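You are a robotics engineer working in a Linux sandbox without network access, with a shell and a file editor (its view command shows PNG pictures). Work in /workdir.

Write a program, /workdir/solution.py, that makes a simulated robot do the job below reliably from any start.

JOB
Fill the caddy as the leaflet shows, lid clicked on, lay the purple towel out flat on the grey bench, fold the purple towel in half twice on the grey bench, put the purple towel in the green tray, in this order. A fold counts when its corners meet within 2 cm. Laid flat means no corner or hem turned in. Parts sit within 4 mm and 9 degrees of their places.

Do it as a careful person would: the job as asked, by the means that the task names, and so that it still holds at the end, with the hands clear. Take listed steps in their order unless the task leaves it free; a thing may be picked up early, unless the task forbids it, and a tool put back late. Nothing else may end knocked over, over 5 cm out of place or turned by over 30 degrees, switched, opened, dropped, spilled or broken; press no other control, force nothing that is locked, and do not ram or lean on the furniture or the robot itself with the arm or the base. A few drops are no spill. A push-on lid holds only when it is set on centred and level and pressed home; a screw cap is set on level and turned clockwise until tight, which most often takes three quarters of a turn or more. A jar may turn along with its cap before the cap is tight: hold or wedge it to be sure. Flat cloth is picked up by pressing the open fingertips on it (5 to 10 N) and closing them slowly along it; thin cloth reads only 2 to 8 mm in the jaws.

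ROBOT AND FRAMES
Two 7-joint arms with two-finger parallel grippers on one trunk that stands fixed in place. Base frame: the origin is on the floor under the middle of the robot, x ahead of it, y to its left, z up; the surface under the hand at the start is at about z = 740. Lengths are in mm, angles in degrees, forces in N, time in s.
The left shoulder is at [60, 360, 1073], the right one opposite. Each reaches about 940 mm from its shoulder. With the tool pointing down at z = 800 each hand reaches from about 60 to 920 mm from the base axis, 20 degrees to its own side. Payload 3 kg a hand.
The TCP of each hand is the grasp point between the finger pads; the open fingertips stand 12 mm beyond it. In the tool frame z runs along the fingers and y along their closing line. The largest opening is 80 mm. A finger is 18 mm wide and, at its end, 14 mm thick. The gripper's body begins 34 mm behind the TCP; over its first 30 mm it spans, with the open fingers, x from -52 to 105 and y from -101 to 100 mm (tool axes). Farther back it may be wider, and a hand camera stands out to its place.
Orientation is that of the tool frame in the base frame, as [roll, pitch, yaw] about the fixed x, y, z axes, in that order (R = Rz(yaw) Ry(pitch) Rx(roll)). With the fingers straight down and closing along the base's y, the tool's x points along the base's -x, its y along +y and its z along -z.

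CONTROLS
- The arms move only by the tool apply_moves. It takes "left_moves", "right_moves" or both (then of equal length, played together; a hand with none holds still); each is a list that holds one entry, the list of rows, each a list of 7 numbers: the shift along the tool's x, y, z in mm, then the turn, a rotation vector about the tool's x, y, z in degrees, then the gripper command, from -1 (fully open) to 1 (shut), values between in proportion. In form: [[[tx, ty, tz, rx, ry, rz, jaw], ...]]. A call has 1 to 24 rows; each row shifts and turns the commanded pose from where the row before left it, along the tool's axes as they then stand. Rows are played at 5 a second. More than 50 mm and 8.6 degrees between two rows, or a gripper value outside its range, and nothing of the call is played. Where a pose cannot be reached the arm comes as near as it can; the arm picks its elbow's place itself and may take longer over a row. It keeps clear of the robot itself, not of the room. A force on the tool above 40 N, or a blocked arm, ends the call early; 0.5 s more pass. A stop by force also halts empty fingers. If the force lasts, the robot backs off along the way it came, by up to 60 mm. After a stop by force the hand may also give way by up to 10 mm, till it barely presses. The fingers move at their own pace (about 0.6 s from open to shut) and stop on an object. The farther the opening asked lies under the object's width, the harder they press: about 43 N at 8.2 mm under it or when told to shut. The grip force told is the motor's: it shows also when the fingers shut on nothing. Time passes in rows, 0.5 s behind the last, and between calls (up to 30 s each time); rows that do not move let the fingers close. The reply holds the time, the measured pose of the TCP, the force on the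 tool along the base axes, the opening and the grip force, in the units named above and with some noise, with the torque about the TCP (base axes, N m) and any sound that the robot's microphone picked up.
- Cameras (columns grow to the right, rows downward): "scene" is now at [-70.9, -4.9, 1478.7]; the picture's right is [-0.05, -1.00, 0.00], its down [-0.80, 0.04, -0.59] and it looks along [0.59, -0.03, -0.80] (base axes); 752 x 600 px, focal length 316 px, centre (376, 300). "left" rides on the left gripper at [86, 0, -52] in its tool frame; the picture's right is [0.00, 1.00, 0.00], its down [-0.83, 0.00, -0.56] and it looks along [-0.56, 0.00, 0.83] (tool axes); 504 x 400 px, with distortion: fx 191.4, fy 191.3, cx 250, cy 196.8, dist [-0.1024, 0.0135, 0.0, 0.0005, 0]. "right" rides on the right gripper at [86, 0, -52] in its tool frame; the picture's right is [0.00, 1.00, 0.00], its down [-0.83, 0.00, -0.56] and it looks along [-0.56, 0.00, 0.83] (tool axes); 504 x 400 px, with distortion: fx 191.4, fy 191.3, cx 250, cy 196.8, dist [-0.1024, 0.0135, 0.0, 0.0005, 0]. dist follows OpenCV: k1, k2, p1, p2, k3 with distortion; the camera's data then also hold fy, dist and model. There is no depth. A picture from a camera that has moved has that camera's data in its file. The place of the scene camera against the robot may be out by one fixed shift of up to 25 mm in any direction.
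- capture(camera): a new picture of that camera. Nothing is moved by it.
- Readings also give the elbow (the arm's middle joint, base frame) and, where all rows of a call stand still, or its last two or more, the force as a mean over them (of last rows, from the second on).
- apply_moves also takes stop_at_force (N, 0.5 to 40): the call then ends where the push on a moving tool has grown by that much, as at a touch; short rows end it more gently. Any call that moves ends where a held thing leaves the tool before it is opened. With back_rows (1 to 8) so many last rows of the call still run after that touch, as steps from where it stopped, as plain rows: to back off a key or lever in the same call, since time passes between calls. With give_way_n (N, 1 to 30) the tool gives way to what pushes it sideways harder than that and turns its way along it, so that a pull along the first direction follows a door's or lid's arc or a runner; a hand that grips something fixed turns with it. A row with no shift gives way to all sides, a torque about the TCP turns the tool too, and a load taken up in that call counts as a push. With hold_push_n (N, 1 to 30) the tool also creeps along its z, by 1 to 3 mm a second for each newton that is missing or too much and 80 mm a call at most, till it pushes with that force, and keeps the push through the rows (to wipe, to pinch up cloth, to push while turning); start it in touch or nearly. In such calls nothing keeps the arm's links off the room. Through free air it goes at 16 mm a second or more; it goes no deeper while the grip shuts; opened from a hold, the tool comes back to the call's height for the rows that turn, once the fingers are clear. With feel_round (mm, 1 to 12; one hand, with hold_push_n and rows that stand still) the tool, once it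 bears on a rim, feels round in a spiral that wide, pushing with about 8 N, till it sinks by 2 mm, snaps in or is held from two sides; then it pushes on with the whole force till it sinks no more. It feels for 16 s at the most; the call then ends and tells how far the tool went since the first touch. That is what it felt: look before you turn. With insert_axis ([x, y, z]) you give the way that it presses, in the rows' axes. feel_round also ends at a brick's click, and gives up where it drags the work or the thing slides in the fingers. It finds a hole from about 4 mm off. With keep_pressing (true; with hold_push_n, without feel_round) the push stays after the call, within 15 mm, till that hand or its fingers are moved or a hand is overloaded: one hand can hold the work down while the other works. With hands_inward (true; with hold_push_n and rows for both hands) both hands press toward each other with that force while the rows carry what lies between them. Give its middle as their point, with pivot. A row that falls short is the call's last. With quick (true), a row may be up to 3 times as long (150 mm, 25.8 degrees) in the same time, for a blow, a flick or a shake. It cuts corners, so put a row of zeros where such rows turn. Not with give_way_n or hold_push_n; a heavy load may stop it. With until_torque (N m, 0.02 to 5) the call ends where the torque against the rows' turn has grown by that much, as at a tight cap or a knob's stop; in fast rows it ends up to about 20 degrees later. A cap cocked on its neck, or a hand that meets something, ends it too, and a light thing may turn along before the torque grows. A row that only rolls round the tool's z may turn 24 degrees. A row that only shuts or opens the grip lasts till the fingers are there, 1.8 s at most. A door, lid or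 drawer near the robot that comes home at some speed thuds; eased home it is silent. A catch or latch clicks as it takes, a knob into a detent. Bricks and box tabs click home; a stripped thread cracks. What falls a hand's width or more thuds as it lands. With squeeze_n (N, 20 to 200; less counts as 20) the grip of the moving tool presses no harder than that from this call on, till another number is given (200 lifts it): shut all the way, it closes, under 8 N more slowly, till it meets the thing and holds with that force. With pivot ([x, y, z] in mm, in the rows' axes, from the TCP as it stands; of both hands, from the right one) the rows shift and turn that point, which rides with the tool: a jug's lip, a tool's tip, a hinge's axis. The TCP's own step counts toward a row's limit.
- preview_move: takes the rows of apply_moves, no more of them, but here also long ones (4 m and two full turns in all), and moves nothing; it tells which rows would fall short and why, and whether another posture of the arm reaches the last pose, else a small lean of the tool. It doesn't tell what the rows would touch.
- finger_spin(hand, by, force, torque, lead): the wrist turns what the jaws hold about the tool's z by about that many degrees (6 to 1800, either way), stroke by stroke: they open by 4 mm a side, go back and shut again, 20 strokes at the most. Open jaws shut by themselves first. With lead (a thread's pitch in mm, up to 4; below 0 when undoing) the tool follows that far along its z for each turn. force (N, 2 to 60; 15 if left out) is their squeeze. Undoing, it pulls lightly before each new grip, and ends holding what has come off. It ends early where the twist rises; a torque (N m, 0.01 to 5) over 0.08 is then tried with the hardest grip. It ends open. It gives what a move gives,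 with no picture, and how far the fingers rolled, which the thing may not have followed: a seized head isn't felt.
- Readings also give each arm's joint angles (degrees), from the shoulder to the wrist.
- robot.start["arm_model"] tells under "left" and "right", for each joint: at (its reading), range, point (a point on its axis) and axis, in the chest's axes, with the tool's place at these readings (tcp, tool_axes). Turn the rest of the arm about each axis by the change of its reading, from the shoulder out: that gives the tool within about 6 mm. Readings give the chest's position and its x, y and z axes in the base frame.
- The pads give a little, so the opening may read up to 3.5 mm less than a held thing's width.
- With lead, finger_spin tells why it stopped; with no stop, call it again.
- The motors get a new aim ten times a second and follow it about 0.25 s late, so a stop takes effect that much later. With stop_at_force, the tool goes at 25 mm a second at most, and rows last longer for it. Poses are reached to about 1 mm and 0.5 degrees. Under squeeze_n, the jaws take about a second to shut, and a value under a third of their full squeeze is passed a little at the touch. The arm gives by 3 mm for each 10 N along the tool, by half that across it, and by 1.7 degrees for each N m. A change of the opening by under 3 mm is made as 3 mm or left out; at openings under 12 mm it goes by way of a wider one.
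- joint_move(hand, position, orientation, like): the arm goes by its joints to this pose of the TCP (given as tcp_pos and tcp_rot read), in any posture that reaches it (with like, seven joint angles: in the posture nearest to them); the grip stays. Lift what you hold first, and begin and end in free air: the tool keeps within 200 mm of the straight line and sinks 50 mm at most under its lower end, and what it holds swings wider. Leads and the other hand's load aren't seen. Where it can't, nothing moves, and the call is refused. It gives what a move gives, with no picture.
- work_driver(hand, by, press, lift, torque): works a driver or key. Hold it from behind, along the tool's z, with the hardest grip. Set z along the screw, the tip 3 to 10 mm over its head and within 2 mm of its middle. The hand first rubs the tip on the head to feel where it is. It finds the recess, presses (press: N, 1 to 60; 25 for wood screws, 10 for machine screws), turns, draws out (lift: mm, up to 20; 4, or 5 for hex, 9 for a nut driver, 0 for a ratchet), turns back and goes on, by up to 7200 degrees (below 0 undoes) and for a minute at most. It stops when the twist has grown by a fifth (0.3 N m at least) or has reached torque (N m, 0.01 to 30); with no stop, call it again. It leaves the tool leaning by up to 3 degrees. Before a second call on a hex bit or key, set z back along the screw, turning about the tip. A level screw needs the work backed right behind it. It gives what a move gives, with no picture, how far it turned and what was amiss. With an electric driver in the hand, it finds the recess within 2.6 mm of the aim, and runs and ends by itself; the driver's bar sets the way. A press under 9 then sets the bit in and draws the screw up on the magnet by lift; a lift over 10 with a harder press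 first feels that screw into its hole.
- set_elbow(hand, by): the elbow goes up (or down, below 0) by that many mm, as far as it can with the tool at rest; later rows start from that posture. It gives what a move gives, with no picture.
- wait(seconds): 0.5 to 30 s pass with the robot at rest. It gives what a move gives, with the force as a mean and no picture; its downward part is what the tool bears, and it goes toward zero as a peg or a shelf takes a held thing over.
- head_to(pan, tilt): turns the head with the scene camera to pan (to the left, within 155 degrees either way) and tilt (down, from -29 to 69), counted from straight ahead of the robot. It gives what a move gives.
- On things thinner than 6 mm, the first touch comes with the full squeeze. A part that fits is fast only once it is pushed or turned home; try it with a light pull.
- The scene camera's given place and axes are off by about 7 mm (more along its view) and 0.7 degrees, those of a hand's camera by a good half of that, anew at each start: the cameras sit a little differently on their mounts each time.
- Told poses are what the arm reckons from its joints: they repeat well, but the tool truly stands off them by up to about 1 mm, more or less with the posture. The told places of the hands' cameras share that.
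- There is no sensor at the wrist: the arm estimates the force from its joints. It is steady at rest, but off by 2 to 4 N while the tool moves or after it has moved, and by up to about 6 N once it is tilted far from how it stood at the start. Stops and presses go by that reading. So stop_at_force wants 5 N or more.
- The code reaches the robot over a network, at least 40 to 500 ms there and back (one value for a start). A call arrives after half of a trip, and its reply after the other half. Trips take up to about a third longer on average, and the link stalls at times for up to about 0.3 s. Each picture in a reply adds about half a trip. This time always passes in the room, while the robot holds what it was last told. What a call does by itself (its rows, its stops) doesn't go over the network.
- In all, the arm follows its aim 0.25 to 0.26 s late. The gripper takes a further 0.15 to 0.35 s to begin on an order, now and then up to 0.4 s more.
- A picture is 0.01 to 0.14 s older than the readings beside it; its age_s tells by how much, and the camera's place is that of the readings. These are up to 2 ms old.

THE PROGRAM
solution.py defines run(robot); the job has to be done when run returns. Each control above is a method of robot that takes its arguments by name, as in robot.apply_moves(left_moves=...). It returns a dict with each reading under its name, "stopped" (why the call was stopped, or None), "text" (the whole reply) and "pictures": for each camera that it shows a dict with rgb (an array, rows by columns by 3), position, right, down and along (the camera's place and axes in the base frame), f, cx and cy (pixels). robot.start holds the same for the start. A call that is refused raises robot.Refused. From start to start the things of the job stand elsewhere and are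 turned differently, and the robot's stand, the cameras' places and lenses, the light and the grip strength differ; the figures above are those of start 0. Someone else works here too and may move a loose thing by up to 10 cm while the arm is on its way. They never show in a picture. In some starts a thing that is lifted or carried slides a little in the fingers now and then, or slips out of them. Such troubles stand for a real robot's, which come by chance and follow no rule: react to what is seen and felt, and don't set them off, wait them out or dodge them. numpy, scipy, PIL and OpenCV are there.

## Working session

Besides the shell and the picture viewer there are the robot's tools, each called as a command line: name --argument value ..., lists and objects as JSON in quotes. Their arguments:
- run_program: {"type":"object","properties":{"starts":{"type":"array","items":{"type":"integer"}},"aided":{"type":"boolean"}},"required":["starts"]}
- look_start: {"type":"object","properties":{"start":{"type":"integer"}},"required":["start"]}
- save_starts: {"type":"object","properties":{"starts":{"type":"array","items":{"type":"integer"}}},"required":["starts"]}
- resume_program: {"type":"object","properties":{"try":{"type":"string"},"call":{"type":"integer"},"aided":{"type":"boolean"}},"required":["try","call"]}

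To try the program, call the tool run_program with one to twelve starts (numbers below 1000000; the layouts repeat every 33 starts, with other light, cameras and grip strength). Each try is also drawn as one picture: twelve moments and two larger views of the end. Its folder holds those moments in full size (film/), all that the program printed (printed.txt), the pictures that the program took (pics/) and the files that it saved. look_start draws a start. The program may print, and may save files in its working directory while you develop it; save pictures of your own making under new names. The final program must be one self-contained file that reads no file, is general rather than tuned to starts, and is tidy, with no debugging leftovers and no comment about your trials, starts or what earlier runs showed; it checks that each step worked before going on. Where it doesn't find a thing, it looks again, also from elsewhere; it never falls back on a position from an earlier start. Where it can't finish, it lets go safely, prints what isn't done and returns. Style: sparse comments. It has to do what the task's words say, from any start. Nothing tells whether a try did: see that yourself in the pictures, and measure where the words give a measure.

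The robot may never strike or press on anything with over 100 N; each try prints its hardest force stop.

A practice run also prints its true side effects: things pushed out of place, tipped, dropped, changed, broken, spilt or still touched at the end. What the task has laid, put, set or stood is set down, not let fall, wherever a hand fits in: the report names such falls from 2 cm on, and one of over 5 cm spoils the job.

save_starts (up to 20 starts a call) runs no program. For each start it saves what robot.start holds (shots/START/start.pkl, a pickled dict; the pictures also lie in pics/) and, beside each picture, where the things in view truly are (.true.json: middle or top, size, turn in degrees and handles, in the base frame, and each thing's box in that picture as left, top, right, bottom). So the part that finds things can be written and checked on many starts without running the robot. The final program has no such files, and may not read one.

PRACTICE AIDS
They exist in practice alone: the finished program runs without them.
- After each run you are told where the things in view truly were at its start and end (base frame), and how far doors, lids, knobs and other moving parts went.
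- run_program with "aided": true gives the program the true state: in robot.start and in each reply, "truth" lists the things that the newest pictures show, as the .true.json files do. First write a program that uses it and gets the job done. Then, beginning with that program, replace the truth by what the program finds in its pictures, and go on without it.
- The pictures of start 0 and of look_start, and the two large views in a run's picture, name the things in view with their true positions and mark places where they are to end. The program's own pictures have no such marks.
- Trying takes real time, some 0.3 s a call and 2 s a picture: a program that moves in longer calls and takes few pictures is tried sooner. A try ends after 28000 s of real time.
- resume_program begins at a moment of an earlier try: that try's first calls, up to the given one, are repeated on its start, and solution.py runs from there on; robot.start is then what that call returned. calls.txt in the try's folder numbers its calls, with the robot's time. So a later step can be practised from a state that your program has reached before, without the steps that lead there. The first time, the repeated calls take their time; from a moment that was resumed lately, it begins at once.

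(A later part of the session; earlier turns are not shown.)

```bash
cd /workdir; cat src/70_towel.py src/80_job.py
```

```text
# ---------------------------------------------------------------- the towel

LENGTH, WIDTH = 335.0, 278.0
PURPLE, GREEN = (268, 22, 0.17), (140, 32, 0.11)
FROM_HEM, FROM_SIDE = 19.5, 22.0


class Patch:
    """The outline of something flat, anticlockwise and in steps of 2 mm, with the smallest box round it."""

    def __init__(self, view, blob, z):
        self.view, self.z = view, z
        edge = view.on_level(outline(blob), z)
        edge = ndimage.gaussian_filter1d(edge, 1.0, axis=0, mode="wrap")
        edge = edge if cv2.contourArea(edge.astype(np.float32), True) > 0 else edge[::-1]
        edge = np.vstack([edge, edge[:1]])
        run = vec(0, np.cumsum(np.linalg.norm(np.diff(edge, axis=0), axis=1)))
        self.edge = np.stack([np.interp(np.arange(0, run[-1], 2), run, axis) for axis in edge.T], 1)
        self.frame(wrap(cv2.minAreaRect(self.edge.astype(np.float32))[2], 90))

    def frame(self, yaw):
        self.yaw, self.axes = yaw, yawed(yaw)[:2, :2]
        local = self.edge @ self.axes
        self.low, self.high = np.percentile(local, 2, axis=0), np.percentile(local, 98, axis=0)
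        self.size, self.centre = self.high - self.low, self.axes @ (self.low + self.high) / 2
        return self

    def side(self, outward, offset=0.0):
        """Where the outline is met on going outward from the middle, or from a point that is offset from it."""
        start = self.centre + offset
        along = (self.edge - start) @ outward
        near = (np.abs((self.edge - start) @ across(outward)) < 30) & (along > 0)
        return start + outward * (np.median(along[near]) if near.any() else along.max())

    def ledge(self, outward, offset):
        """How wide a band of a lower layer shows along this side; it lies in the upper one's shade."""
        start = self.centre + offset
        near = (np.abs((self.edge - start) @ across(outward)) < 25) & ((self.edge - start) @ outward > 0)
        if not near.any():
            return 0.0
        insets = np.arange(1, 36, 0.5)
        points = ndimage.uniform_filter1d(self.edge, 15, axis=0, mode="wrap")[near, None] - insets[:, None] * outward
        light = np.log(self.view.sample(self.view.rgb, self.view.pixels(np.dstack([points, np.full(points.shape[:2], self.z)]))).mean((0, 2)))
        rise = light[8:] - light[:-8]
        return float(insets[rise.argmax() + 4]) if rise.max() > 0.06 and rise.argmax() > 0 else 0.0

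    def bluntness(self):
        """How far the outline stays away from the corners of its box."""
        local = self.edge @ self.axes
        return max(np.linalg.norm(local - corner, axis=1).min() for corner in itertools.product(*zip(self.low, self.high)))

    def corners(self):
        """For each square corner: how far along the outline it lies, its point, and the heading that halves it."""
        ahead, behind = (np.roll(self.edge, k, 0) - self.edge for k in (-16, 16))
        angles = np.degrees(np.arctan2(behind[:, 1], behind[:, 0]) - np.arctan2(ahead[:, 1], ahead[:, 0])) % 360
        found = []
        for i in np.flatnonzero((angles == ndimage.minimum_filter1d(angles, 31, mode="wrap")) & (np.abs(angles - 90) < 35)):
            arms = [self.edge.take(i + sense * np.arange(4, 22), 0, mode="wrap") for sense in (1, -1)]
            ways = [unit(arm[-6:].mean(0) - arm[:6].mean(0)) for arm in arms]
            if abs(ways[0] @ ways[1]) < 0.6:
                normals = np.array([across(way) for way in ways])
                point = np.linalg.solve(normals, [arm.mean(0) @ normal for arm, normal in zip(arms, normals)])
                if norm(point - self.edge[i]) < 10:
                    found.append((2.0 * i, point, heading(ways[0] + ways[1])))
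        return found

    def near_corners(self):
        """The left and the right corner of a short hem that lies open towards the robot, or None."""
        pairs = []
        for (start, left, left_inward), (end, right, right_inward) in itertools.permutations(self.corners(), 2):
            excess, askew = (end - start) % (2 * len(self.edge)) - WIDTH, wrap(heading(left - right) - 90)
            if abs(excess) < 30 and norm(left - right) > 180 and abs(askew) < 60:
                pairs.append((abs(excess) + abs(askew) / 3, (left, left_inward), (right, right_inward)))
        return min(pairs, key=lambda pair: pair[0])[1:] if pairs else None


def leaning(pose, way, lean):
    """The pose with the hand's body tipped towards a way, so that the fingers point back."""
    return Pose(pose.p, turn(vec(lean * across(way), 0)) @ pose.R)


class Folding:
    """Spreads the towel beside the board, folds it twice and draws it into the tray."""

    V = dict(pushes=(4.5, 3.5, 5.5, 2.5), e1=-8.3, t2=30, lean2=12, z2=56, on2=-6, aside2=-2, s3=(31, 45, (10, 25), 22, 10))

    def __init__(self, rig, room):
        self.rig, self.room, self.hands = rig, room, (rig.left, rig.right)
        board = room.floors["board"].hull
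        self.near, self.board_edge = board[:, 0].min() + 5, board[:, 1].max()
        self.middle = self.board_edge + 18 + WIDTH / 2
        self.towel = self.tray = None
        self.steady = False

    def choose_lane(self):
        """Between the board and the tray, and not too near the right shoulder."""
        spare = self.see_tray().edge[:, 1].min() - self.board_edge - WIDTH
        wish = max(30, self.rig.right.chain.shoulder[1] + 150 - self.board_edge)
        self.middle = self.board_edge + max(8, min(wish, spare - 36)) + WIDTH / 2

    # -------- looking

    def observe(self, hand, colour, centre, height, level):
        """The outline of the largest thing of a colour, looking again until the whole of it shows."""
        self.room.park(self.hands[hand is self.rig.left])
        for step in ((0, 0), (0, 0), (0, 120), (100, -60), (0, 0)):
            eye = vec(centre + step, BENCH + height)
            view = self.room.look_from(hand, [eye_at(eye, down(yaw, 20)) for yaw in (0, -25 * hand.chain.side)])
            for blob in blobs(view.coloured(*colour), 1500)[:1]:
                patch = Patch(view, blob, BENCH + level)
                around = patch.centre + 1.06 * (patch.edge - patch.centre)
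                if view.shows(np.c_[around, np.full(len(around), BENCH + level)]).all():
                    return patch
                centre = patch.centre
            height = min(height + 60, 440)
        return None

    def see_towel(self, centre, height=340, level=5, hand=None):
        before, self.towel = self.towel, self.observe(hand or self.rig.right, PURPLE, centre, height, level)
        if self.towel is None:
            raise Trouble("the towel is not to be seen")
        self.steady = before is not None and norm(before.centre - self.towel.centre) + norm(before.size - self.towel.size) < 5
        return self.towel

    def see_tray(self):
        centre = self.tray.centre if self.tray else vec(self.near + 165, self.middle + 330)
        for height in (330, 420):
            tray = self.observe(self.rig.left, GREEN, centre, height, 17)
            if tray and np.abs(np.sort(tray.size) - [210, 250]).max() < 18:
                self.tray = tray
                return tray
        raise Trouble("the tray is not to be seen")

    def unmoved(self, hand):
        """Whether the towel's edge still runs past this hand where it was seen."""
        view, edge = hand.look(), self.towel.edge
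        normals = np.array([unit(across(step)) for step in np.roll(edge, -4, 0) - np.roll(edge, 4, 0)])
        close = np.linalg.norm(edge - view.tool.p[:2], axis=1) < 85
        for inset in (10, -14):
            points = np.c_[edge + inset * normals, np.full(len(edge), BENCH + 6)][close]
            points = points[view.shows(points)]
            if len(points) > 10 and abs(view.sample(view.coloured(*PURPLE), view.pixels(points)[None]).mean() - (inset > 0)) > 0.4:
                return False
        return True

    # -------- holding

    @staticmethod
    def above(hand, pose, height):
        """A pose that much higher, and far enough from the shoulder for the elbow's range."""
        away = pose.p[:2] - hand.chain.shoulder[:2]
        return pose.shifted(vec(unit(away) * max(0, 340 - norm(away)), height))

    def pinch(self, strokes, opening, least, push=7.5):
        """Presses the open fingers on the cloth, closes them slowly while each hand goes through its stroke, and lifts a little."""
        for hand in self.hands:
            if hand not in strokes:
                self.room.park(hand)
        for hand, (first, last) in reversed(strokes.items()):
            hand.jaws(opening)
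            self.room.travel(hand, self.above(hand, first, 80), [first.shifted(20 * UP), first, last])
        if not (self.steady or all(self.unmoved(hand) for hand in strokes)):
            raise Slip
        self.rig.move({hand: [first.shifted(20 * UP), first] for hand, (first, _) in strokes.items()}, mm=25)
        shares = vec(np.zeros(4), np.linspace(0, 1, int(opening / 3.3))[1:], 1, 1)
        ways = {hand: [(first.nudged(share * first.offset_to(last)).shifted(0.1 * (i % 2) * first.R[:, 0]), opening * (1 - share))
                       for i, share in enumerate(shares)] for hand, (first, last) in strokes.items()}
        if self.rig.move(ways, hold_push_n=push)["stopped"]:
            self.rig.move({hand: [(hand.aim, 0)] * 3 for hand in strokes})
        self.carry({hand: [hand.aim.at_height(BENCH + 48)] for hand in strokes}, 15, least)

    @staticmethod
    def scoop(edge, inward, depth, opening, leans, level, gap):
        """A stroke in which one finger pins the cloth that far in, while the other sweeps its edge up against it."""
        upright = Pose(vec(edge + depth * inward, BENCH + level), down(wrap(heading(across(inward)), 180)))
        side = np.sign(upright.R[:2, 1] @ inward)
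        return [leaning(upright, inward, -lean) * Pose([0, -side * width / 2, -TIP]) for lean, width in zip(leans, (opening, gap))]

    def carry(self, ways, mm, least=1.3):
        if self.rig.move(ways, mm=mm)["stopped"] or any(hand.gap < least for hand in ways):
            raise Slip

    def let_go(self, hands, opening):
        self.rig.move({hand: [(hand.aim, opening)] * 3 + [self.above(hand, hand.aim, 70)] for hand in hands}, mm=25)

    def abreast(self, stations):
        """Ways for both hands along the towel's sides; a station is an x, a height and a lean towards the far side."""
        return {hand: [leaning(Pose([x, self.middle + hand.chain.side * (WIDTH / 2 - FROM_SIDE + 2), BENCH + z], down(np.copysign(90, facing))), toward(0), lean)
                       for x, z, lean in stations] for hand, facing in zip(self.hands, (-1, self.rig.right.yaw))}

    def trail(self, hand):
        """Lays the towel down by the one corner that is held, so that its hems come into view."""
        side = hand.chain.side
        way = [(330, -30, 1160), (300, -15, 1110), (35, 115, BENCH + 22)]
        hand.move(*[Pose([self.near + x, self.middle + side * y, z], down(-60 * side)) for x, y, z in way], mm=25)
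        self.let_go([hand], 45)

    def recover(self):
        """Sets down whatever the fingers still hold."""
        holding = [hand for hand in self.hands if hand.opening == 0 and hand.gap > 1.3]
        for hand in self.hands:
            if hand not in holding:
                hand.move((self.above(hand, hand.aim, 40), 45))
                self.room.park(hand)
        if len(holding) == 1 and holding[0].aim.p[2] > BENCH + 130:
            self.trail(holding[0])
        elif holding:
            self.rig.move({hand: [hand.aim.at_height(BENCH + 30)] for hand in holding}, mm=20)
            self.let_go(holding, 45)

    def attempt(self, step, *things):
        try:
            step(*things)
            return True
        except Slip:
            self.recover()
            return False

    # -------- the steps

    def lies_flat(self, towel):
        return np.abs(towel.size - [LENGTH + 2, WIDTH + 1]).max() < 10 and towel.bluntness() < 18 and area(towel.edge) > 0.95 * LENGTH * WIDTH

    def spread(self, towel):
        """Hangs the towel by its near corners and drapes it on the bench from the far side."""
        corners = towel.near_corners()
        if corners is None:
            return self.shake_out(towel)
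        strokes = {}
        for hand, (point, inward) in zip(self.hands, corners):
            ahead = inward + 45 * hand.chain.side
            along = ahead - 90 * hand.chain.side
            strokes[hand] = [Pose(vec(point + FROM_HEM * toward(ahead) + FROM_SIDE * toward(along), BENCH + 19), down(along))] * 2
        for push in self.V["pushes"] if abs(towel.size[0] - LENGTH / 2) < 25 else (7.5,):
            self.pinch(strokes, 40, 3.0, push)
            if max(hand.gap for hand in self.hands) < 5.4:
                break
            self.rig.move({hand: [hand.aim.at_height(BENCH + 21)] + [(hand.aim.at_height(BENCH + 21), 40)] * 3 for hand in self.hands}, mm=15)
            self.steady = True
        else:
            raise Slip
        x = self.near + 50
        self.carry(self.abreast([(x + 130, 355, 0), (x + 322, 355, 0)]), 32)
        self.carry(self.abreast([(x + 305, 310, 0), (x + 250, 287, 0), (x, 45, 20)]), 20)
        self.rig.move({hand: [(hand.aim, 60)] * 3 for hand in self.hands})
        self.rig.move(self.abreast([(x - 7, 32, 15), (x - 52, 25, 15)]), mm=15)
        self.rig.move({hand: [self.above(hand, hand.aim, 70)] for hand in self.hands}, mm=25)

    def shake_out(self, towel):
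        """Where no hem lies open: draws the towel out by one corner, or by its nearest point."""
        tip = towel.edge[towel.edge[:, 0].argmin()]
        _, point, inward = min(towel.corners(), key=lambda corner: corner[1][0], default=(0, tip, heading(towel.centre - tip)))
        hand = self.hands[int(point[1] < towel.centre[1])]
        self.pinch({hand: [Pose(vec(point + 30 * toward(inward), BENCH + 19), down(wrap(inward + 90, 180)))] * 2}, 40, 3.0)
        self.trail(hand)

    def fold_across(self, towel, shifts):
        """Lifts the towel by the middle of its sides, lays the two hanging halves down on each other and smooths the fold."""
        ahead, strokes = towel.axes[:, 0], {}
        for hand, shift in zip(self.hands, shifts):
            outward = hand.chain.side * towel.axes[:, 1]
            hems = [towel.side(sense * ahead, 95 * outward) for sense in (1, -1)]
            point = towel.side(outward) - FROM_SIDE * outward + ((np.mean(hems, axis=0) - towel.centre) @ ahead + shift) * ahead
            strokes[hand] = [Pose(vec(point, BENCH + 19), down(towel.yaw - 90))] * 2
        self.pinch(strokes, 45, 3.0)
        x = self.near + 25
        self.carry(self.abreast([(self.near + LENGTH / 2, 190, 0), (x, 190, 15)]), 20)
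        self.carry(self.abreast([(x + 15, 168, 15), (x + 60, 140, 15), (x + 160, 62, 22), (x + 180, 26, 22)]), 15)
        self.rig.move({hand: [(hand.aim, opening) for opening in (13, 21, 30, 30, 30)] for hand in self.hands})
        self.rig.move(self.abreast([(x + 215, 28, 22), (x + 220, 75, 22), (x + 205, 150, 10)]), mm=12)

    def lay_and_fold(self):
        """Spreads the towel until it lies flat and folds it, and does both again while the hems do not meet well."""
        lane, half = vec(self.near + LENGTH / 2, self.middle), vec(self.near + 120, self.middle)
        # The near half comes to lie on top, where it has the shorter way.
        towel, shifts, folds = self.see_towel(lane), np.full(2, self.V["e1"]), 0
        for _ in range(16):
            if not self.lies_flat(towel):
                self.attempt(self.spread, towel)
            elif self.attempt(self.fold_across, towel, shifts):
                towel, folds = self.see_towel(half, 260, 8), folds + 1
                ledges = np.array([towel.ledge(-towel.axes[:, 0], 100 * hand.chain.side * towel.axes[:, 1]) for hand in self.hands])
                miss = np.hypot(ledges.max() + 2.5, towel.ledge(towel.axes[:, 1], -45 * towel.axes[:, 0]) + 5)
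                halved = np.all(np.abs(towel.size - [LENGTH / 2 + 3, WIDTH + 6]) < 11) and towel.bluntness() < 20
                say(">> NOTE ledges", ledges, round(miss), halved)
                if halved and (miss < 15.5 and ledges[1] > 0 or miss < 19 and folds >= 3):
                    return towel
                shifts += 1.5 * (ledges > 15) - 1.5 * (ledges == 0)
                continue
            towel = self.see_towel(lane)
        raise Trouble("the towel could not be laid flat and folded")

    def fold_along(self, towel):
        """Carries the left end of the strip over to the right one."""
        hand, way, V = self.rig.right, -towel.axes[:, 1], self.V
        end = towel.side(-way) - 4 * towel.axes[:, 0]
        self.pinch({hand: self.scoop(end, way, V["t2"], V["t2"] + 8, (6, 12), 12, 5)}, V["t2"] + 8, 3.9)
        stop, lean = 255 + V["on2"], V["lean2"]
        stations = [(70, 90, 0), (WIDTH / 2, 110, 0.4 * lean), (stop - 25, 90, 0.8 * lean), (stop, V["z2"], lean)]
        self.carry({hand: [leaning(Pose(vec(end + on * way + V["aside2"] * on / stop * towel.axes[:, 0], BENCH + z), down(towel.yaw)), way, lean) for on, z, lean in stations]}, 20)
        hand.move(*[(hand.aim, 35)] * 3, hand.aim.shifted(vec(25 * way, 20)), hand.aim.shifted(vec(25 * way, 80)), mm=15)

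    def draw_in(self, towel, tray):
        """Takes the pack by its second fold and draws it over the tray's rim."""
        hand, way, inward = self.rig.left, towel.axes[:, 1], tray.axes[:, 1]
        self.pinch({hand: self.scoop(towel.side(way), -way, *self.V["s3"])}, self.V["s3"][1], 6.5)
        rim = tray.size[1] / 2
        stations = [(-rim, 60)] * bool((tray.centre - hand.aim.p[:2]) @ inward > rim) + [(0, 60), (48, 42)]
        self.carry({hand: [hand.aim.at_height(BENCH + 60)] + [Pose(vec(tray.centre + on * inward, BENCH + z), down(tray.yaw)) for on, z in stations]}, 18)
        self.let_go([hand], 40)

    def run(self):
        self.choose_lane()
        towel = self.lay_and_fold()
        for _ in range(4):
            self.attempt(self.fold_along, towel)
            towel = self.see_towel(towel.centre - [0, 60], 260, 12)
            if towel.size[1] < WIDTH - 30:
                break
        for _ in range(3):
            self.attempt(self.draw_in, towel, self.see_tray())
            towel = self.see_towel(self.tray.centre, 300, 14, self.rig.left)
            if np.all(np.abs((towel.edge - self.tray.centre) @ self.tray.axes) < self.tray.size / 2):
                return
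        raise Trouble("the towel does not lie in the tray")


# ---------------------------------------------------------------- the job

def stand_clear(rig, room):
    """Sets down what a hand may still hold, and takes both hands away."""
    for hand in (rig.left, rig.right):
        try:
            if hand.opening == 0 and hand.gap > 1.3:
                hand.move(hand.aim.at_height(BENCH + 25), mm=5, stop_at_force=6)
                hand.move(*[(hand.aim, min(80, hand.gap + 20))] * 3, hand.aim.shifted(60 * UP))
            room.park(hand)
        except (Trouble, rig.robot.Refused):
            hand.move(hand.aim.at_height(max(hand.aim.p[2], BENCH + 200)))


def run(robot):
    rig = Rig(robot)
    room = Room(rig)
    undone = []
    for name, stage in (("filling the caddy", Filling), ("folding the towel and putting it away", Folding)):
        stand_clear(rig, room)
        try:
            stage(rig, room).run()
        except (Trouble, robot.Refused) as trouble:
            undone.append(f"{name}: {trouble}")
    stand_clear(rig, room)
    say("Not done: " + "; ".join(undone) if undone else "Done.")
```

```bash
cd /workdir; cat src/10_core.py src/20_rig.py
```

```text
"""Fills the manicure caddy, then spreads, folds and puts away the purple towel. Lengths in mm, angles in degrees."""
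import functools
import itertools

import cv2
import numpy as np
from scipy import ndimage
from scipy.spatial import ConvexHull
from scipy.spatial.transform import Rotation

BENCH = 740.0
UP = np.array([0.0, 0.0, 1.0])
TIP = 12.0


class Trouble(Exception):
    """A step cannot be finished."""


class Slip(Exception):
    """What was to be held is not in the fingers."""


def say(*words):
    print(*words, flush=True)


# ---------------------------------------------------------------- geometry

def vec(*parts):
    return np.concatenate(parts, axis=None).astype(float)


def norm(v):
    return float(np.linalg.norm(v))


def unit(v):
    v = np.asarray(v, float)
    return v / max(norm(v), 1e-9)


def across(v):
    return np.array([-v[1], v[0]])


def heading(v):
    return float(np.degrees(np.arctan2(v[1], v[0])))


def toward(angle):
    return np.array([np.cos(np.radians(angle)), np.sin(np.radians(angle))])


def wrap(angle, period=360.0):
    return (angle + period / 2) % period - period / 2


def turn(rotvec):
    return cv2.Rodrigues(np.radians(np.asarray(rotvec, float)))[0]


def turn_of(R):
    sine = np.array([R[2, 1] - R[1, 2], R[0, 2] - R[2, 0], R[1, 0] - R[0, 1]]) / 2
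    cosine = (np.trace(R) - 1) / 2
    if cosine < -0.9:
        return Rotation.from_matrix(R).as_rotvec(degrees=True)
    return np.degrees(np.arctan2(norm(sine), cosine)) * unit(sine)


def yawed(angle):
    return turn([0, 0, angle])


def down(yaw, pitch=0.0, roll=0.0):
    """Tool pointing down with its camera looking towards yaw; pitch lifts the camera's side."""
    return yawed(yaw) @ np.diag([-1.0, 1.0, -1.0]) @ turn([0, pitch, 0]) @ turn([roll, 0, 0])


class Pose:
    def __init__(self, p, R=None):
        self.p = np.array(p, float)
        self.R = np.eye(3) if R is None else np.array(R, float)

    def __mul__(self, other):
        return Pose(self.p + self.R @ other.p, self.R @ other.R)

    def __call__(self, points):
        return np.asarray(points, float) @ self.R.T + self.p

    def inv(self):
        return Pose(-self.R.T @ self.p, self.R.T)

    def shifted(self, by):
        return Pose(self.p + by, self.R)

    def at_height(self, z):
        return Pose(vec(self.p[:2], z), self.R)

    def nudged(self, step):
        return Pose(self.p + step[:3], turn(step[3:]) @ self.R)

    def offset_to(self, other):
        return vec(other.p - self.p, turn_of(other.R @ self.R.T))

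    def steps_to(self, other, n):
        whole = self.offset_to(other)
        return [self.nudged(whole * (i + 1) / n) for i in range(n)]

    def count_to(self, other, mm, degrees):
        whole = self.offset_to(other)
        return int(max(1, np.ceil(norm(whole[:3]) / mm), np.ceil(norm(whole[3:]) / degrees)))

    @property
    def tilt(self):
        return float(np.degrees(np.arccos(np.clip(self.R[2, 2], -1, 1))))


def ring(radius, z, count=32):
    angles = np.arange(count) * 2 * np.pi / count
    return np.c_[radius * np.cos(angles), radius * np.sin(angles), np.full(count, z)]


def lathe(*profile):
    return np.vstack([ring(radius, z) for z, radius in profile])


def cuboid(half_x, half_y, *levels):
    return np.array([[x, y, z] for z in levels for x, y in ((half_x, half_y), (-half_x, half_y), (-half_x, -half_y), (half_x, -half_y))], float)


def lattice(*spans, step=7.0):
    axes = [np.linspace(low, high, int(np.ceil(abs(high - low) / step)) + 1) for low, high in spans]
    return np.stack(np.meshgrid(*axes), -1).reshape(-1, len(spans))


def hull_order(points):
    return cv2.convexHull(np.ascontiguousarray(points[:, :2], np.float32), returnPoints=False)[:, 0]


# ---------------------------------------------------------------- arms

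class Chain:
    """Kinematics of one arm, for choosing postures and foreseeing where its elbow goes."""

    def __init__(self, model, chest):
        self.zero = np.array(model["at"], float)
        self.limits = np.array(model["range"], float)
        self.points = np.array(model["point"], float) + chest
        self.axes = np.array([unit(a) for a in model["axis"]])
        self.tool = Pose(np.array(model["tcp"]) + chest, Rotation.from_matrix(np.array(model["tool_axes"]).T).as_matrix())
        self.shoulder = self.points[0]
        self.side = np.sign(self.shoulder[1])

    def forward(self, q):
        R, t = np.eye(3), np.zeros(3)
        points, axes = np.empty((7, 3)), np.empty((7, 3))
        for i in range(7):
            points[i], axes[i] = R @ self.points[i] + t, R @ self.axes[i]
            step = turn(axes[i] * (q[i] - self.zero[i]))
            R, t = step @ R, step @ (t - points[i]) + points[i]
        return Pose(t, R) * self.tool, points, axes

    def converge(self, q, goal, inward=None, rounds=2):
        """Smallest joint change to a pose; with inward, the elbow also stands that far in from the arm's plane."""
        q = np.array(q, float)
        side = vec(-self.side * across(unit(goal.p[:2] - self.shoulder[:2])), 0)
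        for _ in range(rounds):
            tool, points, axes = self.forward(q)
            error = tool.offset_to(goal)
            jacobian = np.vstack([np.radians(np.cross(axes, tool.p - points).T), axes.T])
            if inward is not None:
                row = np.radians(np.cross(axes, points[3] - points) @ side) * (np.arange(7) < 3)
                jacobian = np.vstack([jacobian, row])
                error = vec(error, inward - (points[3] - self.shoulder) @ side)
            if norm(error) < 0.05:
                break
            step = jacobian.T @ np.linalg.solve(jacobian @ jacobian.T + 1e-3 * np.eye(len(error)), error)
            q += step * min(1.0, 25 / np.abs(step).max())
        return q, norm(error)

    def posture(self, goal, inward):
        reach = goal.p[:2] - self.shoulder[:2]
        bearing = heading(reach)
        facing = heading(np.cross(goal.R[:, 1], UP))
        lean = np.clip((norm(reach) - 450) / 5, -30, 50)
        swing = np.degrees(np.arcsin(min(inward / 330, 1)))
        sense = np.sign(self.axes[0, 2])
        roll = (-self.side * -1 * (facing - bearing) + 209) % 360 - 209
        first = np.degrees(np.arctan2(swing, lean)) if swing else 0.0
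        seeds = [[sense * bearing, lean, 0, 130, 0, 45, roll]]
        if swing:
            fold = wrap(first, 180)
            seeds.insert(0, [sense * bearing + fold, np.hypot(lean, swing) * (1 if abs(first) <= 90 else -1), -fold, 130, 0, 45, roll])
        found = []
        for seed in seeds:
            q, error = self.converge(seed, goal, inward, 14)
            q[6] = (q[6] + 225) % 360 - 225
            if error < 0.5 and self.slack(q) > 0:
                found.append(q)
        return max(found, key=self.slack) if found else None

    def slack(self, q):
        return float(np.minimum(q - self.limits[:, 0], self.limits[:, 1] - q).min())

    def follow(self, q, poses):
        """The postures passed through on straight moves to these poses; None where that fails."""
        here, passed = self.forward(q)[0], [np.array(q, float)]
        for pose in poses:
            for step in here.steps_to(pose, here.count_to(pose, 40, 15)):
                q, error = self.converge(q, step, rounds=3)
                if error > 3:
                    return None
                passed.append(q)
            here = pose
        return passed

    def outermost(self, q):
        """The least y that the arm's links take up."""
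        _, points, axes = self.forward(q)
        elbow = points[3, 1] - 75 * abs(axes[3, 1]) - 60
        wrist = points[4, 1] - 70 * abs(axes[5, 1]) - 55
        return min(elbow, wrist, points[6, 1] - 60)


class Hand:
    def __init__(self, rig, name):
        self.rig, self.name = rig, name
        self.chain = rig.chains[name]
        self.aim = self.pose
        self.opening = 80.0 if self.gap > 78 else self.gap if self.grip < 5 else 0.0
        self.mount, self.casts = np.zeros(6), []
        self.load = np.empty((0, 3))

    def reading(self, key):
        return np.array(self.rig.state[f"{self.name}_{key}"], float)

    @property
    def pose(self):
        return Pose(self.reading("tcp_pos"), Rotation.from_euler("xyz", self.reading("tcp_rot"), degrees=True).as_matrix())

    @property
    def yaw(self):
        return heading(np.cross(self.aim.R[:, 1], UP))

    @property
    def gap(self):
        return float(self.reading("finger_gap"))

    @property
    def grip(self):
        return float(self.reading("grasp_force"))

    @property
    def force(self):
        return self.reading("wrist_force")

    @property
    def joints(self):
        return self.reading("joint angles")

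    def move(self, *stations, **options):
        return self.rig.move({self: stations}, **options)

    def jaws(self, *openings, **options):
        return self.rig.move({self: [(self.aim, opening) for opening in openings]}, **options)

    def settle(self, goal, within=0.6):
        """Works off what friction in the joints leaves of a move."""
        for _ in range(4):
            error = self.pose.offset_to(goal)
            if norm(error[:2]) < within and abs(error[2]) < 2 * within and norm(error[3:]) < within:
                break
            self.move(self.aim.nudged(0.6 * error))

    def look(self):
        return View(self.rig.call("capture", camera=self.name)["pictures"][self.name], self, self.pose, self.gap)

    def swing(self, goal, like):
        rotation = Rotation.from_matrix(goal.R).as_euler("xyz", degrees=True)
        try:
            reply = self.rig.call("joint_move", hand=self.name, position=goal.p.tolist(), orientation=rotation.tolist(), like=like.tolist())
        except self.rig.robot.Refused:
            return None
        self.aim = self.pose if reply["stopped"] else goal
        return reply


class Rig:
    def __init__(self, robot):
        self.robot, self.state = robot, robot.start
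        chest = np.array(self.state["chest position"], float)
        self.chains = {name: Chain(self.state["arm_model"][name], chest) for name in ("left", "right")}
        self.left, self.right = Hand(self, "left"), Hand(self, "right")

    def call(self, control, **arguments):
        reply = getattr(self.robot, control)(**arguments)
        if "left_tcp_pos" in reply:
            self.state = reply
        return reply

    def move(self, ways, mm=45.0, degrees=8.0, **options):
        """Leads hands through stations in step; a station is a pose, or a pose and an opening."""
        plans = {hand: [(hand.aim, hand.opening)] for hand in ways}
        for stations in zip(*ways.values()):
            goals = [s if isinstance(s, tuple) else (s, plans[hand][-1][1]) for hand, s in zip(ways, stations)]
            count = max(plans[hand][-1][0].count_to(goal[0], mm, degrees) for hand, goal in zip(ways, goals))
            for plan, (pose, opening) in zip(plans.values(), goals):
                plan += zip(plan[-1][0].steps_to(pose, count), np.linspace(plan[-1][1], opening, count + 1)[1:])
        heard = ""
        for first in range(0, len(plan) - 1, 24):
            rows = {}
            for hand, plan in plans.items():
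                part = plan[first:first + 25]
                steps = [(before.inv() * after, opening) for (before, _), (after, opening) in zip(part, part[1:])]
                rows[f"{hand.name}_moves"] = [[vec(s.p, turn_of(s.R), np.clip(1 - opening / 40, -1, 1)).round(4).tolist() for s, opening in steps]]
                hand.aim, hand.opening = part[-1]
            reply = self.call("apply_moves", **rows, **options)
            heard += reply["text"]
            for hand in ways:
                if reply["stopped"]:
                    hand.aim = hand.pose
                elif "hold_push_n" in options:
                    hand.aim = Pose(hand.pose([0, 0, 0.3 * options["hold_push_n"]]), hand.aim.R)
            if reply["stopped"]:
                break
        return dict(reply, text=heard)
```

```bash
cd /workdir; cat src/30_view.py src/40_room.py src/45_search.py
```

```text
# ---------------------------------------------------------------- pictures

# Hue and saturation, or a range of saturations.
COLOURS = {"wood": (36, 0.47), "cream": (22, 0.14), "white": (45, 0.05), "leaf": (122, 0.19), "mint": (142, 0.28), "amber": (38, 0.66),
           "pink": (338, 0.18), "maroon": (5, 0.28), "red": (347, 0.60), "blue": (216, 0.28, 0.65)}
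PALE = ("cream", "white")


class Piece:
    """A convex piece of a thing, or a flat mark on it."""

    def __init__(self, points, colour=None):
        self.points, self.colour = points, colour
        self.solid = np.ptp(points[:, 2]) > 0.5
        if self.solid:
            self.faces = np.unique(ConvexHull(points).equations.round(3), axis=0)

    def hides(self, pose, eye, points):
        back = pose.inv()
        eye = back(eye)
        rays = back(points) - eye
        lengths = np.linalg.norm(rays, axis=1)
        slope = rays / lengths[:, None] @ self.faces[:, :3].T
        cuts = -(self.faces[:, :3] @ eye + self.faces[:, 3]) / np.where(slope == 0, 1e-9, slope)
        enter, leave = np.where(slope < 0, cuts, 0).max(1), np.where(slope >= 0, cuts, np.inf).min(1)
        return (enter < leave) & (enter < lengths - 4)


FINGER = [Piece(cuboid(9, 7, -9, 11) + [0, 7, 0]), Piece(np.vstack([cuboid(9, 7, -6) + [0, 10, 0], cuboid(11, 10, -26, -36) + [0, 17, 0]]))]
PALM = Piece(cuboid(21, 130, -35, -70))


class View:
    """One picture of a hand camera. The hand's mount correction is applied to its told place."""

    def __init__(self, picture, hand, tool, gap):
        self.hand, self.tool = hand, tool
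        self.told = Pose(picture["position"], Rotation.from_matrix(np.array([picture[k] for k in ("right", "down", "along")]).T).as_matrix())
        self.matrix = np.array([[picture["f"], 0, picture["cx"]], [0, picture.get("fy", picture["f"]), picture["cy"]], [0, 0, 1]], float)
        self.dist = np.array(picture.get("dist", np.zeros(5)), float)
        self.gripper = [(PALM, tool)] + [(piece, tool * Pose([0, side * gap / 2, 0], yawed(90 - 90 * side))) for side in (1, -1) for piece in FINGER]
        rgb = cv2.GaussianBlur(picture["rgb"].astype(np.float32), (0, 0), 0.6)
        hand.casts.append(self.colour_cast(rgb))
        self.rgb = rgb / np.exp(np.median(hand.casts, axis=0)).astype(np.float32)
        self.hue, self.sat, self.val = cv2.split(cv2.cvtColor(cv2.GaussianBlur(self.rgb, (0, 0), 0.7) / 255, cv2.COLOR_RGB2HSV))
        self.maps = {}

    @staticmethod
    def colour_cast(rgb):
        """Takes the commonest near-neutral tint for grey."""
        samples = rgb[:260:4, ::4].reshape(-1, 3) + 1
        tints = np.log(samples) - np.log(samples).mean(1, keepdims=True)
        grey = np.zeros(3)
        for spread in (0.25, 0.12, 0.07):
            weights = np.exp(-((tints - grey) ** 2).sum(1) / spread ** 2) * (samples.mean(1) > 25) + 1e-9
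            grey = weights @ tints / weights.sum()
        return grey

    def likeness(self, colour):
        if colour not in self.maps:
            hue, *depths = COLOURS[colour]
            angle, sat = np.radians(self.hue - hue), np.clip(self.sat, depths[0], depths[-1])
            depth, tint = self.sat * np.cos(angle) - sat, self.sat * np.sin(angle)
            self.maps[colour] = 1 / (1 + ((depth / (0.05 + 0.27 * sat)) ** 2 + (tint / (0.045 + 0.12 * sat)) ** 2) ** 2)
        return self.maps[colour]

    def camera(self, mount=None):
        mount = self.hand.mount if mount is None else mount
        return self.told * Pose(mount[:3], turn(mount[3:]))

    def rays(self, points, mount=None):
        local = self.camera(mount).inv()(points)
        return np.clip(local[..., :2] / np.maximum(local[..., 2:], 1), -2.5, 2.5)

    def pixels(self, points, mount=None):
        x, y = np.moveaxis(self.rays(points, mount), -1, 0)
        k1, k2, p1, p2, k3 = self.dist
        r = x * x + y * y
        gain = 1 + r * (k1 + r * (k2 + r * k3))
        x, y = x * gain + 2 * p1 * x * y + p2 * (r + 2 * x * x), y * gain + p1 * (r + 2 * y * y) + 2 * p2 * x * y
        return np.stack([x, y], -1) * self.matrix.diagonal()[:2] + self.matrix[:2, 2]

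    def on_level(self, pixels, z):
        flat = cv2.undistortPointsIter(np.asarray(pixels, float).reshape(-1, 1, 2), self.matrix, self.dist, None, None, (3, 30, 1e-4))[:, 0]
        camera = self.camera()
        rays = np.c_[flat, np.ones(len(flat))] @ camera.R.T
        return (camera.p + rays * ((z - camera.p[2]) / np.minimum(rays[:, 2:], -0.05)))[:, :2]

    @staticmethod
    def sample(image, pixels):
        return cv2.remap(np.asarray(image, np.float32), np.asarray(pixels, np.float32), None, cv2.INTER_LINEAR, borderMode=cv2.BORDER_REPLICATE)

    def shows(self, points, screens=()):
        """Which points are in the picture, and not behind the gripper or the screens."""
        pixels, eye = self.pixels(points), self.camera().p
        seen = np.all((pixels > 3) & (pixels < np.array(self.val.shape[::-1]) - 4), axis=-1)
        for piece, pose in [*self.gripper, *screens]:
            seen &= ~piece.hides(pose, eye, points)
        return seen

    def coloured(self, hue, spread, sat=0.25, val=0.08):
        return (np.abs(wrap(self.hue - hue)) < spread) & (self.sat > sat) & (self.val > val)

    def contour(self, piece, pose, screens):
        """Visible points on a piece's outline, with the outward directions in the picture."""
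        corners = pose(piece.points)
        corners = corners[hull_order(self.rays(corners))]
        corners = np.vstack([corners, corners[:1]])
        run = vec(0, np.cumsum(np.linalg.norm(np.diff(self.pixels(corners), axis=0), axis=1) + 1e-6))
        count = int(np.clip(run[-1] / 3, 12, 110))
        stations = (np.arange(count) + 0.5) * run[-1] / count
        points, ahead = (np.stack([np.interp(at, run, axis) for axis in corners.T], 1) for at in (stations, stations + 0.2))
        tangent = self.pixels(ahead) - self.pixels(points)
        normals = tangent[:, ::-1] * [1, -1] / (np.linalg.norm(tangent, axis=1, keepdims=True) + 1e-9)
        margin = 1.2 * normals @ self.camera().R[:, :2].T
        screens = [screen for screen in screens if screen[0] is not piece]
        seen = self.shows(np.vstack([points + margin, points - margin]), screens).reshape(2, -1).all(0)
        return points[seen], normals[seen], count

    def edges(self, piece, points, normals, reach):
        """Along each normal: how far off the likeliest edge of the piece lies, in pixels, and how well it fits."""
        span = np.ceil(np.clip(reach * self.matrix[0, 0] / norm(points.mean(0) - self.camera().p), 1.5, 14))
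        steps = np.arange(-span - 2, span + 2.1, 0.5)
        lines = self.pixels(points)[:, None] + normals[:, None] * steps[:, None]
        sideways = normals[:, None, ::-1] * [1, -1]
        profile = np.log(sum(self.sample(self.rgb, lines + k * sideways) for k in (-1, 0, 1)) / 3 + 12)
        change = profile[:, :-8] - profile[:, 8:]
        merit = np.minimum(np.linalg.norm(change, axis=2) / 0.22, 1)
        if piece.colour:
            inside = self.sample(self.likeness(piece.colour), lines)
            merit *= inside[:, :-8] * (change.sum(2) > 0 if piece.colour in PALE else 1 - 0.6 * inside[:, 8:])
        profile = np.exp(profile)
        slope = np.linalg.norm(profile[:, 2:] - profile[:, :-2], axis=2)
        before, here, after = slope[:, 2:-4], slope[:, 3:-3], slope[:, 4:-2]
        peaks = (here >= before) & (here >= after)
        ranks = peaks * merit * np.sqrt(here) * np.exp(-(steps[4:-4] / span) ** 2)
        best = np.arange(len(points)), ranks.argmax(1)
        shift = 0.25 * (before - after)[best] / np.minimum((before + after - 2 * here)[best], -1e-6)
        return steps[4:-4][best[1]] + np.clip(shift, -0.5, 0.5), merit[best] * peaks[best]


def blobs(mask, least):
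    labels, count = ndimage.label(mask)
    sizes = np.bincount(labels.ravel(), minlength=count + 1)
    return [labels == i for i in np.argsort(-sizes) if i and sizes[i] >= least]


def outline(mask):
    contours = cv2.findContours(mask.astype(np.uint8), cv2.RETR_EXTERNAL, cv2.CHAIN_APPROX_NONE)[0]
    return max(contours, key=len)[:, 0].astype(float)


def area(polygon):
    return float(cv2.contourArea(np.asarray(polygon, np.float32)))


def fit(pieces, pose, views, spread, screens=(), anchor=None, reaches=(6, 3, 1.5, 1), calibrate=False):
    """Draws a thing's outlines onto the edges in the views. Returns its pose and the share of the outline that was found.

    spread is how far it may move along and about the anchor's axes; calibrate corrects the camera's mount too."""
    anchor = anchor or Pose(pose.p)
    hand, local = views[0].hand, anchor.inv() * pose
    spread = vec(spread, [4, 4, 4, 0.4, 0.4, 0.4] if calibrate else [])
    x, score = vec(np.zeros(6), hand.mount if calibrate else []), 0.0

    def placed(x):
        return anchor * Pose(x[:3], turn(x[3:6])) * local

    for reach in reaches:
        pose, seen, merits, whole = placed(x), [], [], 0
        hiding = [*screens, *((piece, pose) for piece in pieces if piece.solid)]
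        for view in views:
            found = []
            for piece in pieces:
                points, normals, count = view.contour(piece, pose, hiding)
                whole += count
                if len(points):
                    offsets, merit = view.edges(piece, points, normals, reach)
                    found.append(np.c_[pose.inv()(points), normals, view.pixels(points) + normals * offsets[:, None]])
                    merits.append(merit)
            if found:
                seen.append((view, np.vstack(found)))
        if not seen:
            return pose, 0.0

        def misses(x):
            return np.hstack([((view.pixels(placed(x)(found[:, :3]), x[6:] if calibrate else None) - found[:, 5:]) * found[:, 3:5]).sum(1)
                              for view, found in seen])

        merit, miss = np.hstack(merits), misses(x)
        slopes = np.stack([(misses(x + 0.01 * e) - miss) / 0.01 for e in np.eye(len(x))], 1)
        step = np.zeros(len(x))
        for tolerance in (reach + 0.5, 0.5 * reach + 0.4, 0.3 * reach + 0.4, 0.2 * reach + 0.4):
            weighted = slopes.T * (merit / (1 + ((miss + slopes @ step) / tolerance) ** 2))
            step = -np.linalg.solve(weighted @ slopes + np.diag(spread ** -2), weighted @ miss + x / spread ** 2)
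        x = x + step
        score = float((merit * (np.abs(miss + slopes @ step) < 1.5)).sum() / max(len(merit), 0.3 * whole))
        if calibrate:
            hand.mount = x[6:]
    return placed(x), score


# ---------------------------------------------------------------- keeping clear

GRIPPER_BODY = np.vstack([lattice((-24, 24), (-102, 102), (-34, -34)), lattice((-31, 31), (-102, 102), (-62, -62)),
                          lattice((-54, -26), (-20, 20), (-44, -44)), lattice((70, 110), (-20, 20), (-43, -43)),
                          lattice((30, 112), (-20, 20), (-68, -68)), lattice((-54, -54), (-20, 20), (-90, -50)), ring(52, -100), ring(60, -150), ring(55, -240)])
TAME, CRAMPED = 40.0, 200.0


@functools.lru_cache(64)
def gripper_points(opening):
    finger = np.vstack([lattice((-w, w), (0, thick), (z, z), step=5) for z, w, thick in ((TIP, 9, 14), (-8, 11, 17), (-28, 13, 26))])
    finger[:, 1] += opening / 2
    return np.vstack([finger, finger * [1, -1, 1], GRIPPER_BODY])


def body_of(hand):
    return np.vstack([gripper_points(hand.opening), hand.load])


class Prism:
    """The space under some points."""

    def __init__(self, points):
        self.hull = points[hull_order(points), :2]
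        self.top = float(points[:, 2].max())
        self.centre = self.hull.mean(0)
        self.radius = float(np.linalg.norm(self.hull - self.centre, axis=1).max())
        sides = [unit(across(a - b)) for a, b in zip(self.hull, np.roll(self.hull, -1, 0))]
        self.normals = np.array(sides + [toward(angle) for angle in range(0, 360, 45)])
        self.offsets = (self.hull @ self.normals.T).max(0)

    def aside(self, points):
        return (self.normals @ points[:, :2].T - self.offsets[:, None]).max(0)

    def near(self, points, within):
        return points[(np.abs(points[:, 0] - self.centre[0]) < self.radius + within) & (np.abs(points[:, 1] - self.centre[1]) < self.radius + within)]

    def distance(self, points, most=30.0):
        points = self.near(points[points[:, 2] < self.top + most], most)
        return float(np.maximum(self.aside(points), points[:, 2] - self.top).min(initial=most))


class Room:
    """What is known to stand about, and ways for the hands that keep clear of it."""

    def __init__(self, rig):
        self.rig = rig
        right = rig.right
        self.wall = min(-540.0, right.pose(gripper_points(80))[:, 1].min() - 15, right.chain.outermost(right.joints) - 15)
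        self.floors, self.seen = {}, {}
        self.things = {"robot": [Prism(ring(70, 1150) + vec(chain.shoulder[:2], 0)) for chain in rig.chains.values()]}

    def note(self, thing, pose):
        thing.pose = pose
        solids = [piece for piece in thing.pieces if piece.solid]
        self.seen[thing.name] = [(piece, pose) for piece in solids]
        self.things[thing.name] = [Prism(pose(piece.points)) for piece in solids]

    def forget(self, name):
        self.things.pop(name, None)
        self.seen.pop(name, None)

    def screens(self, *but):
        return [screen for name, screens in self.seen.items() if name not in but for screen in screens]

    def level(self, places):
        """The height of what a thing at these places would lie on."""
        return np.max([np.full(len(places), BENCH)] + [(floor.aside(places) < 0) * floor.top for floor in self.floors.values()], axis=0)

    def obstacles(self, but=()):
        return [prism for name, prisms in self.things.items() if name not in but for prism in prisms]

    def clearance(self, points, but=(), wall=True):
        if points[:, 2].min() < BENCH + 1 or any(floor.distance(points, 2) < 1 for floor in self.floors.values()):
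            return -1.0
        return min([points[:, 1].min() - self.wall - 4 if wall else 30] + [prism.distance(points) for prism in self.obstacles(but)])

    def headroom(self, poses, hand, margin, but=()):
        """The lowest height at which the tool can pass over these poses; infinite if it would meet the wall."""
        body = body_of(hand)
        way = poses[:1] + [step for a, b in zip(poses, poses[1:]) for step in a.steps_to(b, a.count_to(b, 12, 6))]
        points = np.vstack([pose.at_height(0)(body) for pose in way])
        if points[:, 1].min() < min(self.wall + 5, poses[0](body)[:, 1].min() - 1 if poses[1:] else np.inf):
            return np.inf
        height = BENCH + margin - points[:, 2].min()
        for prism in self.obstacles(but) + list(self.floors.values()):
            near = prism.near(points, 10)
            height = max(height, prism.top + margin - near[prism.aside(near) < 10, 2].min(initial=np.inf))
        return height

    def twist(self, hand, postures):
        """How contorted and cramped the arm gets in these postures; infinite if it cannot take them or would touch the wall."""
        chain = hand.chain
        if postures is None:
            return np.inf
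        slack, space = min(map(chain.slack, postures)), min(map(chain.outermost, postures)) - self.wall
        if slack < min(0, chain.slack(hand.joints) - 0.3) or space < min(0, chain.outermost(hand.joints) - self.wall - 2):
            return np.inf
        return max(max(abs(q[2]), abs(q[4]) - 55) for q in postures) + CRAMPED * (slack < 1.5 or space < 12)

    def posture_for(self, hand, poses):
        """The least contorted posture from which these poses can be passed, and its twist."""
        best = None, np.inf
        for inward in (0, 60, 120, 220):
            q = hand.chain.posture(poses[0], inward)
            if q is not None and best[1] > abs(q[2]):
                best = min(best, (q, self.twist(hand, hand.chain.follow(q, poses[1:]))), key=lambda one: one[1])
            if best[1] < TAME:
                break
        return best

    def straight_way(self, hand, goal, then, limit, margin, but):
        start = hand.aim
        for bends in ([], [Pose(start.p, goal.R)], [Pose(goal.p, start.R)]):
            height = self.headroom([start, *bends, goal], hand, margin, but)
            if height < np.inf:
                way = [pose.at_height(max(height, pose.p[2])) for pose in (start, *bends, goal)] + [goal]
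                if self.twist(hand, hand.chain.follow(hand.joints, way + then)) < limit:
                    return way
        return None

    def swings(self, hand, goal, then, limit, margin, but):
        """Ways by the joints: the pose to rise to, the pose over the goal, and the posture there."""
        chain = hand.chain
        height = max(self.headroom([hand.aim] * 2, hand, margin, but), self.headroom([goal], hand, margin, but))
        for lifts in ((0, 0), (45, 45), (100, 100), (160, 160), (160, 45), (45, 160)) if height < np.inf else ():
            risen, over = (pose.at_height(max(height + lift, pose.p[2])) for pose, lift in zip((hand.aim, goal), lifts))
            rise, (q, twist) = chain.follow(hand.joints, [risen]), self.posture_for(hand, [over, goal, *then])
            if rise is not None and twist < limit:
                sweep = np.linspace(rise[-1], q, 30)
                if all(self.clearance(chain.forward(p)[0](body_of(hand)), but, False) > 0.7 * margin for p in sweep):
                    yield risen, over, q

    def travel(self, hand, goal, then=(), margin=25.0, but=(), mm=45.0, insist=True):
        """Goes up, over and down to a pose, in a posture from which the poses in then can be reached."""
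        for limit in (TAME, CRAMPED, 2 * CRAMPED):
            way = self.straight_way(hand, goal, list(then), TAME if limit < 2 * CRAMPED else limit, margin, but)
            if way:
                return hand.move(*way, mm=mm)
            for risen, over, q in self.swings(hand, goal, then, limit, margin, but):
                if hand.move(risen, mm=mm)["stopped"]:
                    return None
                reply = hand.swing(over, q)
                if reply:
                    return reply if reply["stopped"] else hand.move(goal, mm=mm)
        if insist and self.posture_for(hand, [goal, *then])[0] is not None and self.withdraw(hand):
            return self.travel(hand, goal, then, margin, but, mm, False)
        raise Trouble(f"the {hand.name} hand cannot reach {goal.p.round()}")

    def withdraw(self, hand):
        """Rises and takes an easy posture high over the bench."""
        rest = Pose(hand.chain.shoulder + [420, -90 * hand.chain.side, -20], down(0))
        for height in (BENCH + 230, BENCH + 300):
            hand.move(hand.aim.at_height(max(height, hand.aim.p[2])))
            hand.aim = hand.pose
            if hand.swing(rest, hand.chain.posture(rest, 0)):
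                return True
        return False

    def park(self, hand):
        self.travel(hand, Pose([430, hand.chain.side * 340, 1040], down(0)))

    def look_from(self, hand, poses):
        """Takes a picture from the first of these poses that can be reached, or from higher up."""
        for pose in poses:
            height = self.headroom([pose], hand, 15)
            if height < np.inf:
                try:
                    self.travel(hand, pose.at_height(max(height, pose.p[2])), margin=15)
                except Trouble:
                    continue
                return hand.look()
        raise Trouble(f"the {hand.name} hand cannot get to a place to look from")


def eye_at(point, R):
    """The tool's pose that brings its camera to this point."""
    return Pose(point - R @ [86, 0, -52], R)


# ---------------------------------------------------------------- finding things

class Thing:
    """Its frame stands in the middle of its foot."""

    def __init__(self, name, pieces):
        self.name, self.pieces, self.pose = name, pieces, None
        self.points = np.vstack([piece.points for piece in pieces])
        self.height = float(self.points[:, 2].max())
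        self.middle = vec(0, 0, self.height / 2)

    def stencils(self, rest, cell):
        """For each coloured piece: its colour, its height, and a stencil that answers to it as seen from above."""
        half = int(np.abs(rest(self.points)[:, :2]).max() / cell) + 6
        covered = np.zeros((2 * half + 1, 2 * half + 1), np.uint8)
        for piece in sorted(self.pieces, key=lambda piece: (-rest(piece.points)[:, 2].max(), piece.solid)):
            points = rest(piece.points)
            whole = cv2.fillConvexPoly(covered * 0, ((points[hull_order(points), :2] / cell + half) * 16).astype(np.int32), 1, cv2.LINE_8, 4)
            inside, around = whole & ~covered, cv2.dilate(whole, np.ones((9, 9))) - cv2.dilate(whole, np.ones((3, 3)))
            covered |= whole
            if piece.colour and inside.sum() > 0.3 * whole.sum():
                yield piece.colour, round(points[:, 2].mean() / 3) * 3, (inside / inside.sum() - 0.8 * around / around.sum()).astype(np.float32)

    def search(self, views, room, turns, spread, cell=2.5):
        """The likeliest pose of the thing lying or standing in one of these ways, and how well it fits."""
        grid = np.stack(np.meshgrid(np.arange(250, 740, cell), np.arange(-650, 200, cell)), -1)
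        floor = room.level(grid.reshape(-1, 2)).reshape(grid.shape[:2])
        maps, rests = {}, [Pose(-vec((R @ self.middle)[:2], (self.points @ R.T)[:, 2].min()), R) for R in turns]

        def evidence(colour, height):
            total, count = 0, 0
            for view in views:
                pixels = view.pixels(np.dstack([grid, floor + height]))
                within = np.all((pixels > 0) & (pixels < [view.val.shape[1], 0.82 * view.val.shape[0]]), axis=-1)
                light = np.clip(view.val / np.percentile(view.val, 80) - 0.5, 0, 1) if colour in PALE else 1
                total, count = total + within * view.sample(view.likeness(colour) * light, pixels), count + within
            return (total / np.maximum(count, 1)).astype(np.float32)

        best, which = np.full(floor.shape, -1.0), np.zeros(floor.shape, int)
        for i, rest in enumerate(rests):
            answer = 0
            for colour, height, stencil in self.stencils(rest, cell):
                if (colour, height) not in maps:
                    maps[colour, height] = evidence(colour, height)
                answer = answer + cv2.filter2D(maps[colour, height], -1, stencil)
            best, which = np.maximum(best, answer), np.where(answer > best, i, which)
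        for _, pose in room.screens(self.name, "caddy", "jar" if self.name == "lid" else ""):
            best[np.linalg.norm(grid - pose.p[:2], axis=-1) < 12] = -1
        found = []
        for _ in range(3):
            at = np.unravel_index(best.argmax(), best.shape)
            pose = rests[which[at]].shifted(vec(grid[at], floor[at]))
            found.append(fit(self.pieces, pose, views, spread, room.screens(self.name), Pose(pose(self.middle))))
            best[np.linalg.norm(grid - grid[at], axis=-1) < 18] = -1
        return max(found, key=lambda one: one[1])
```

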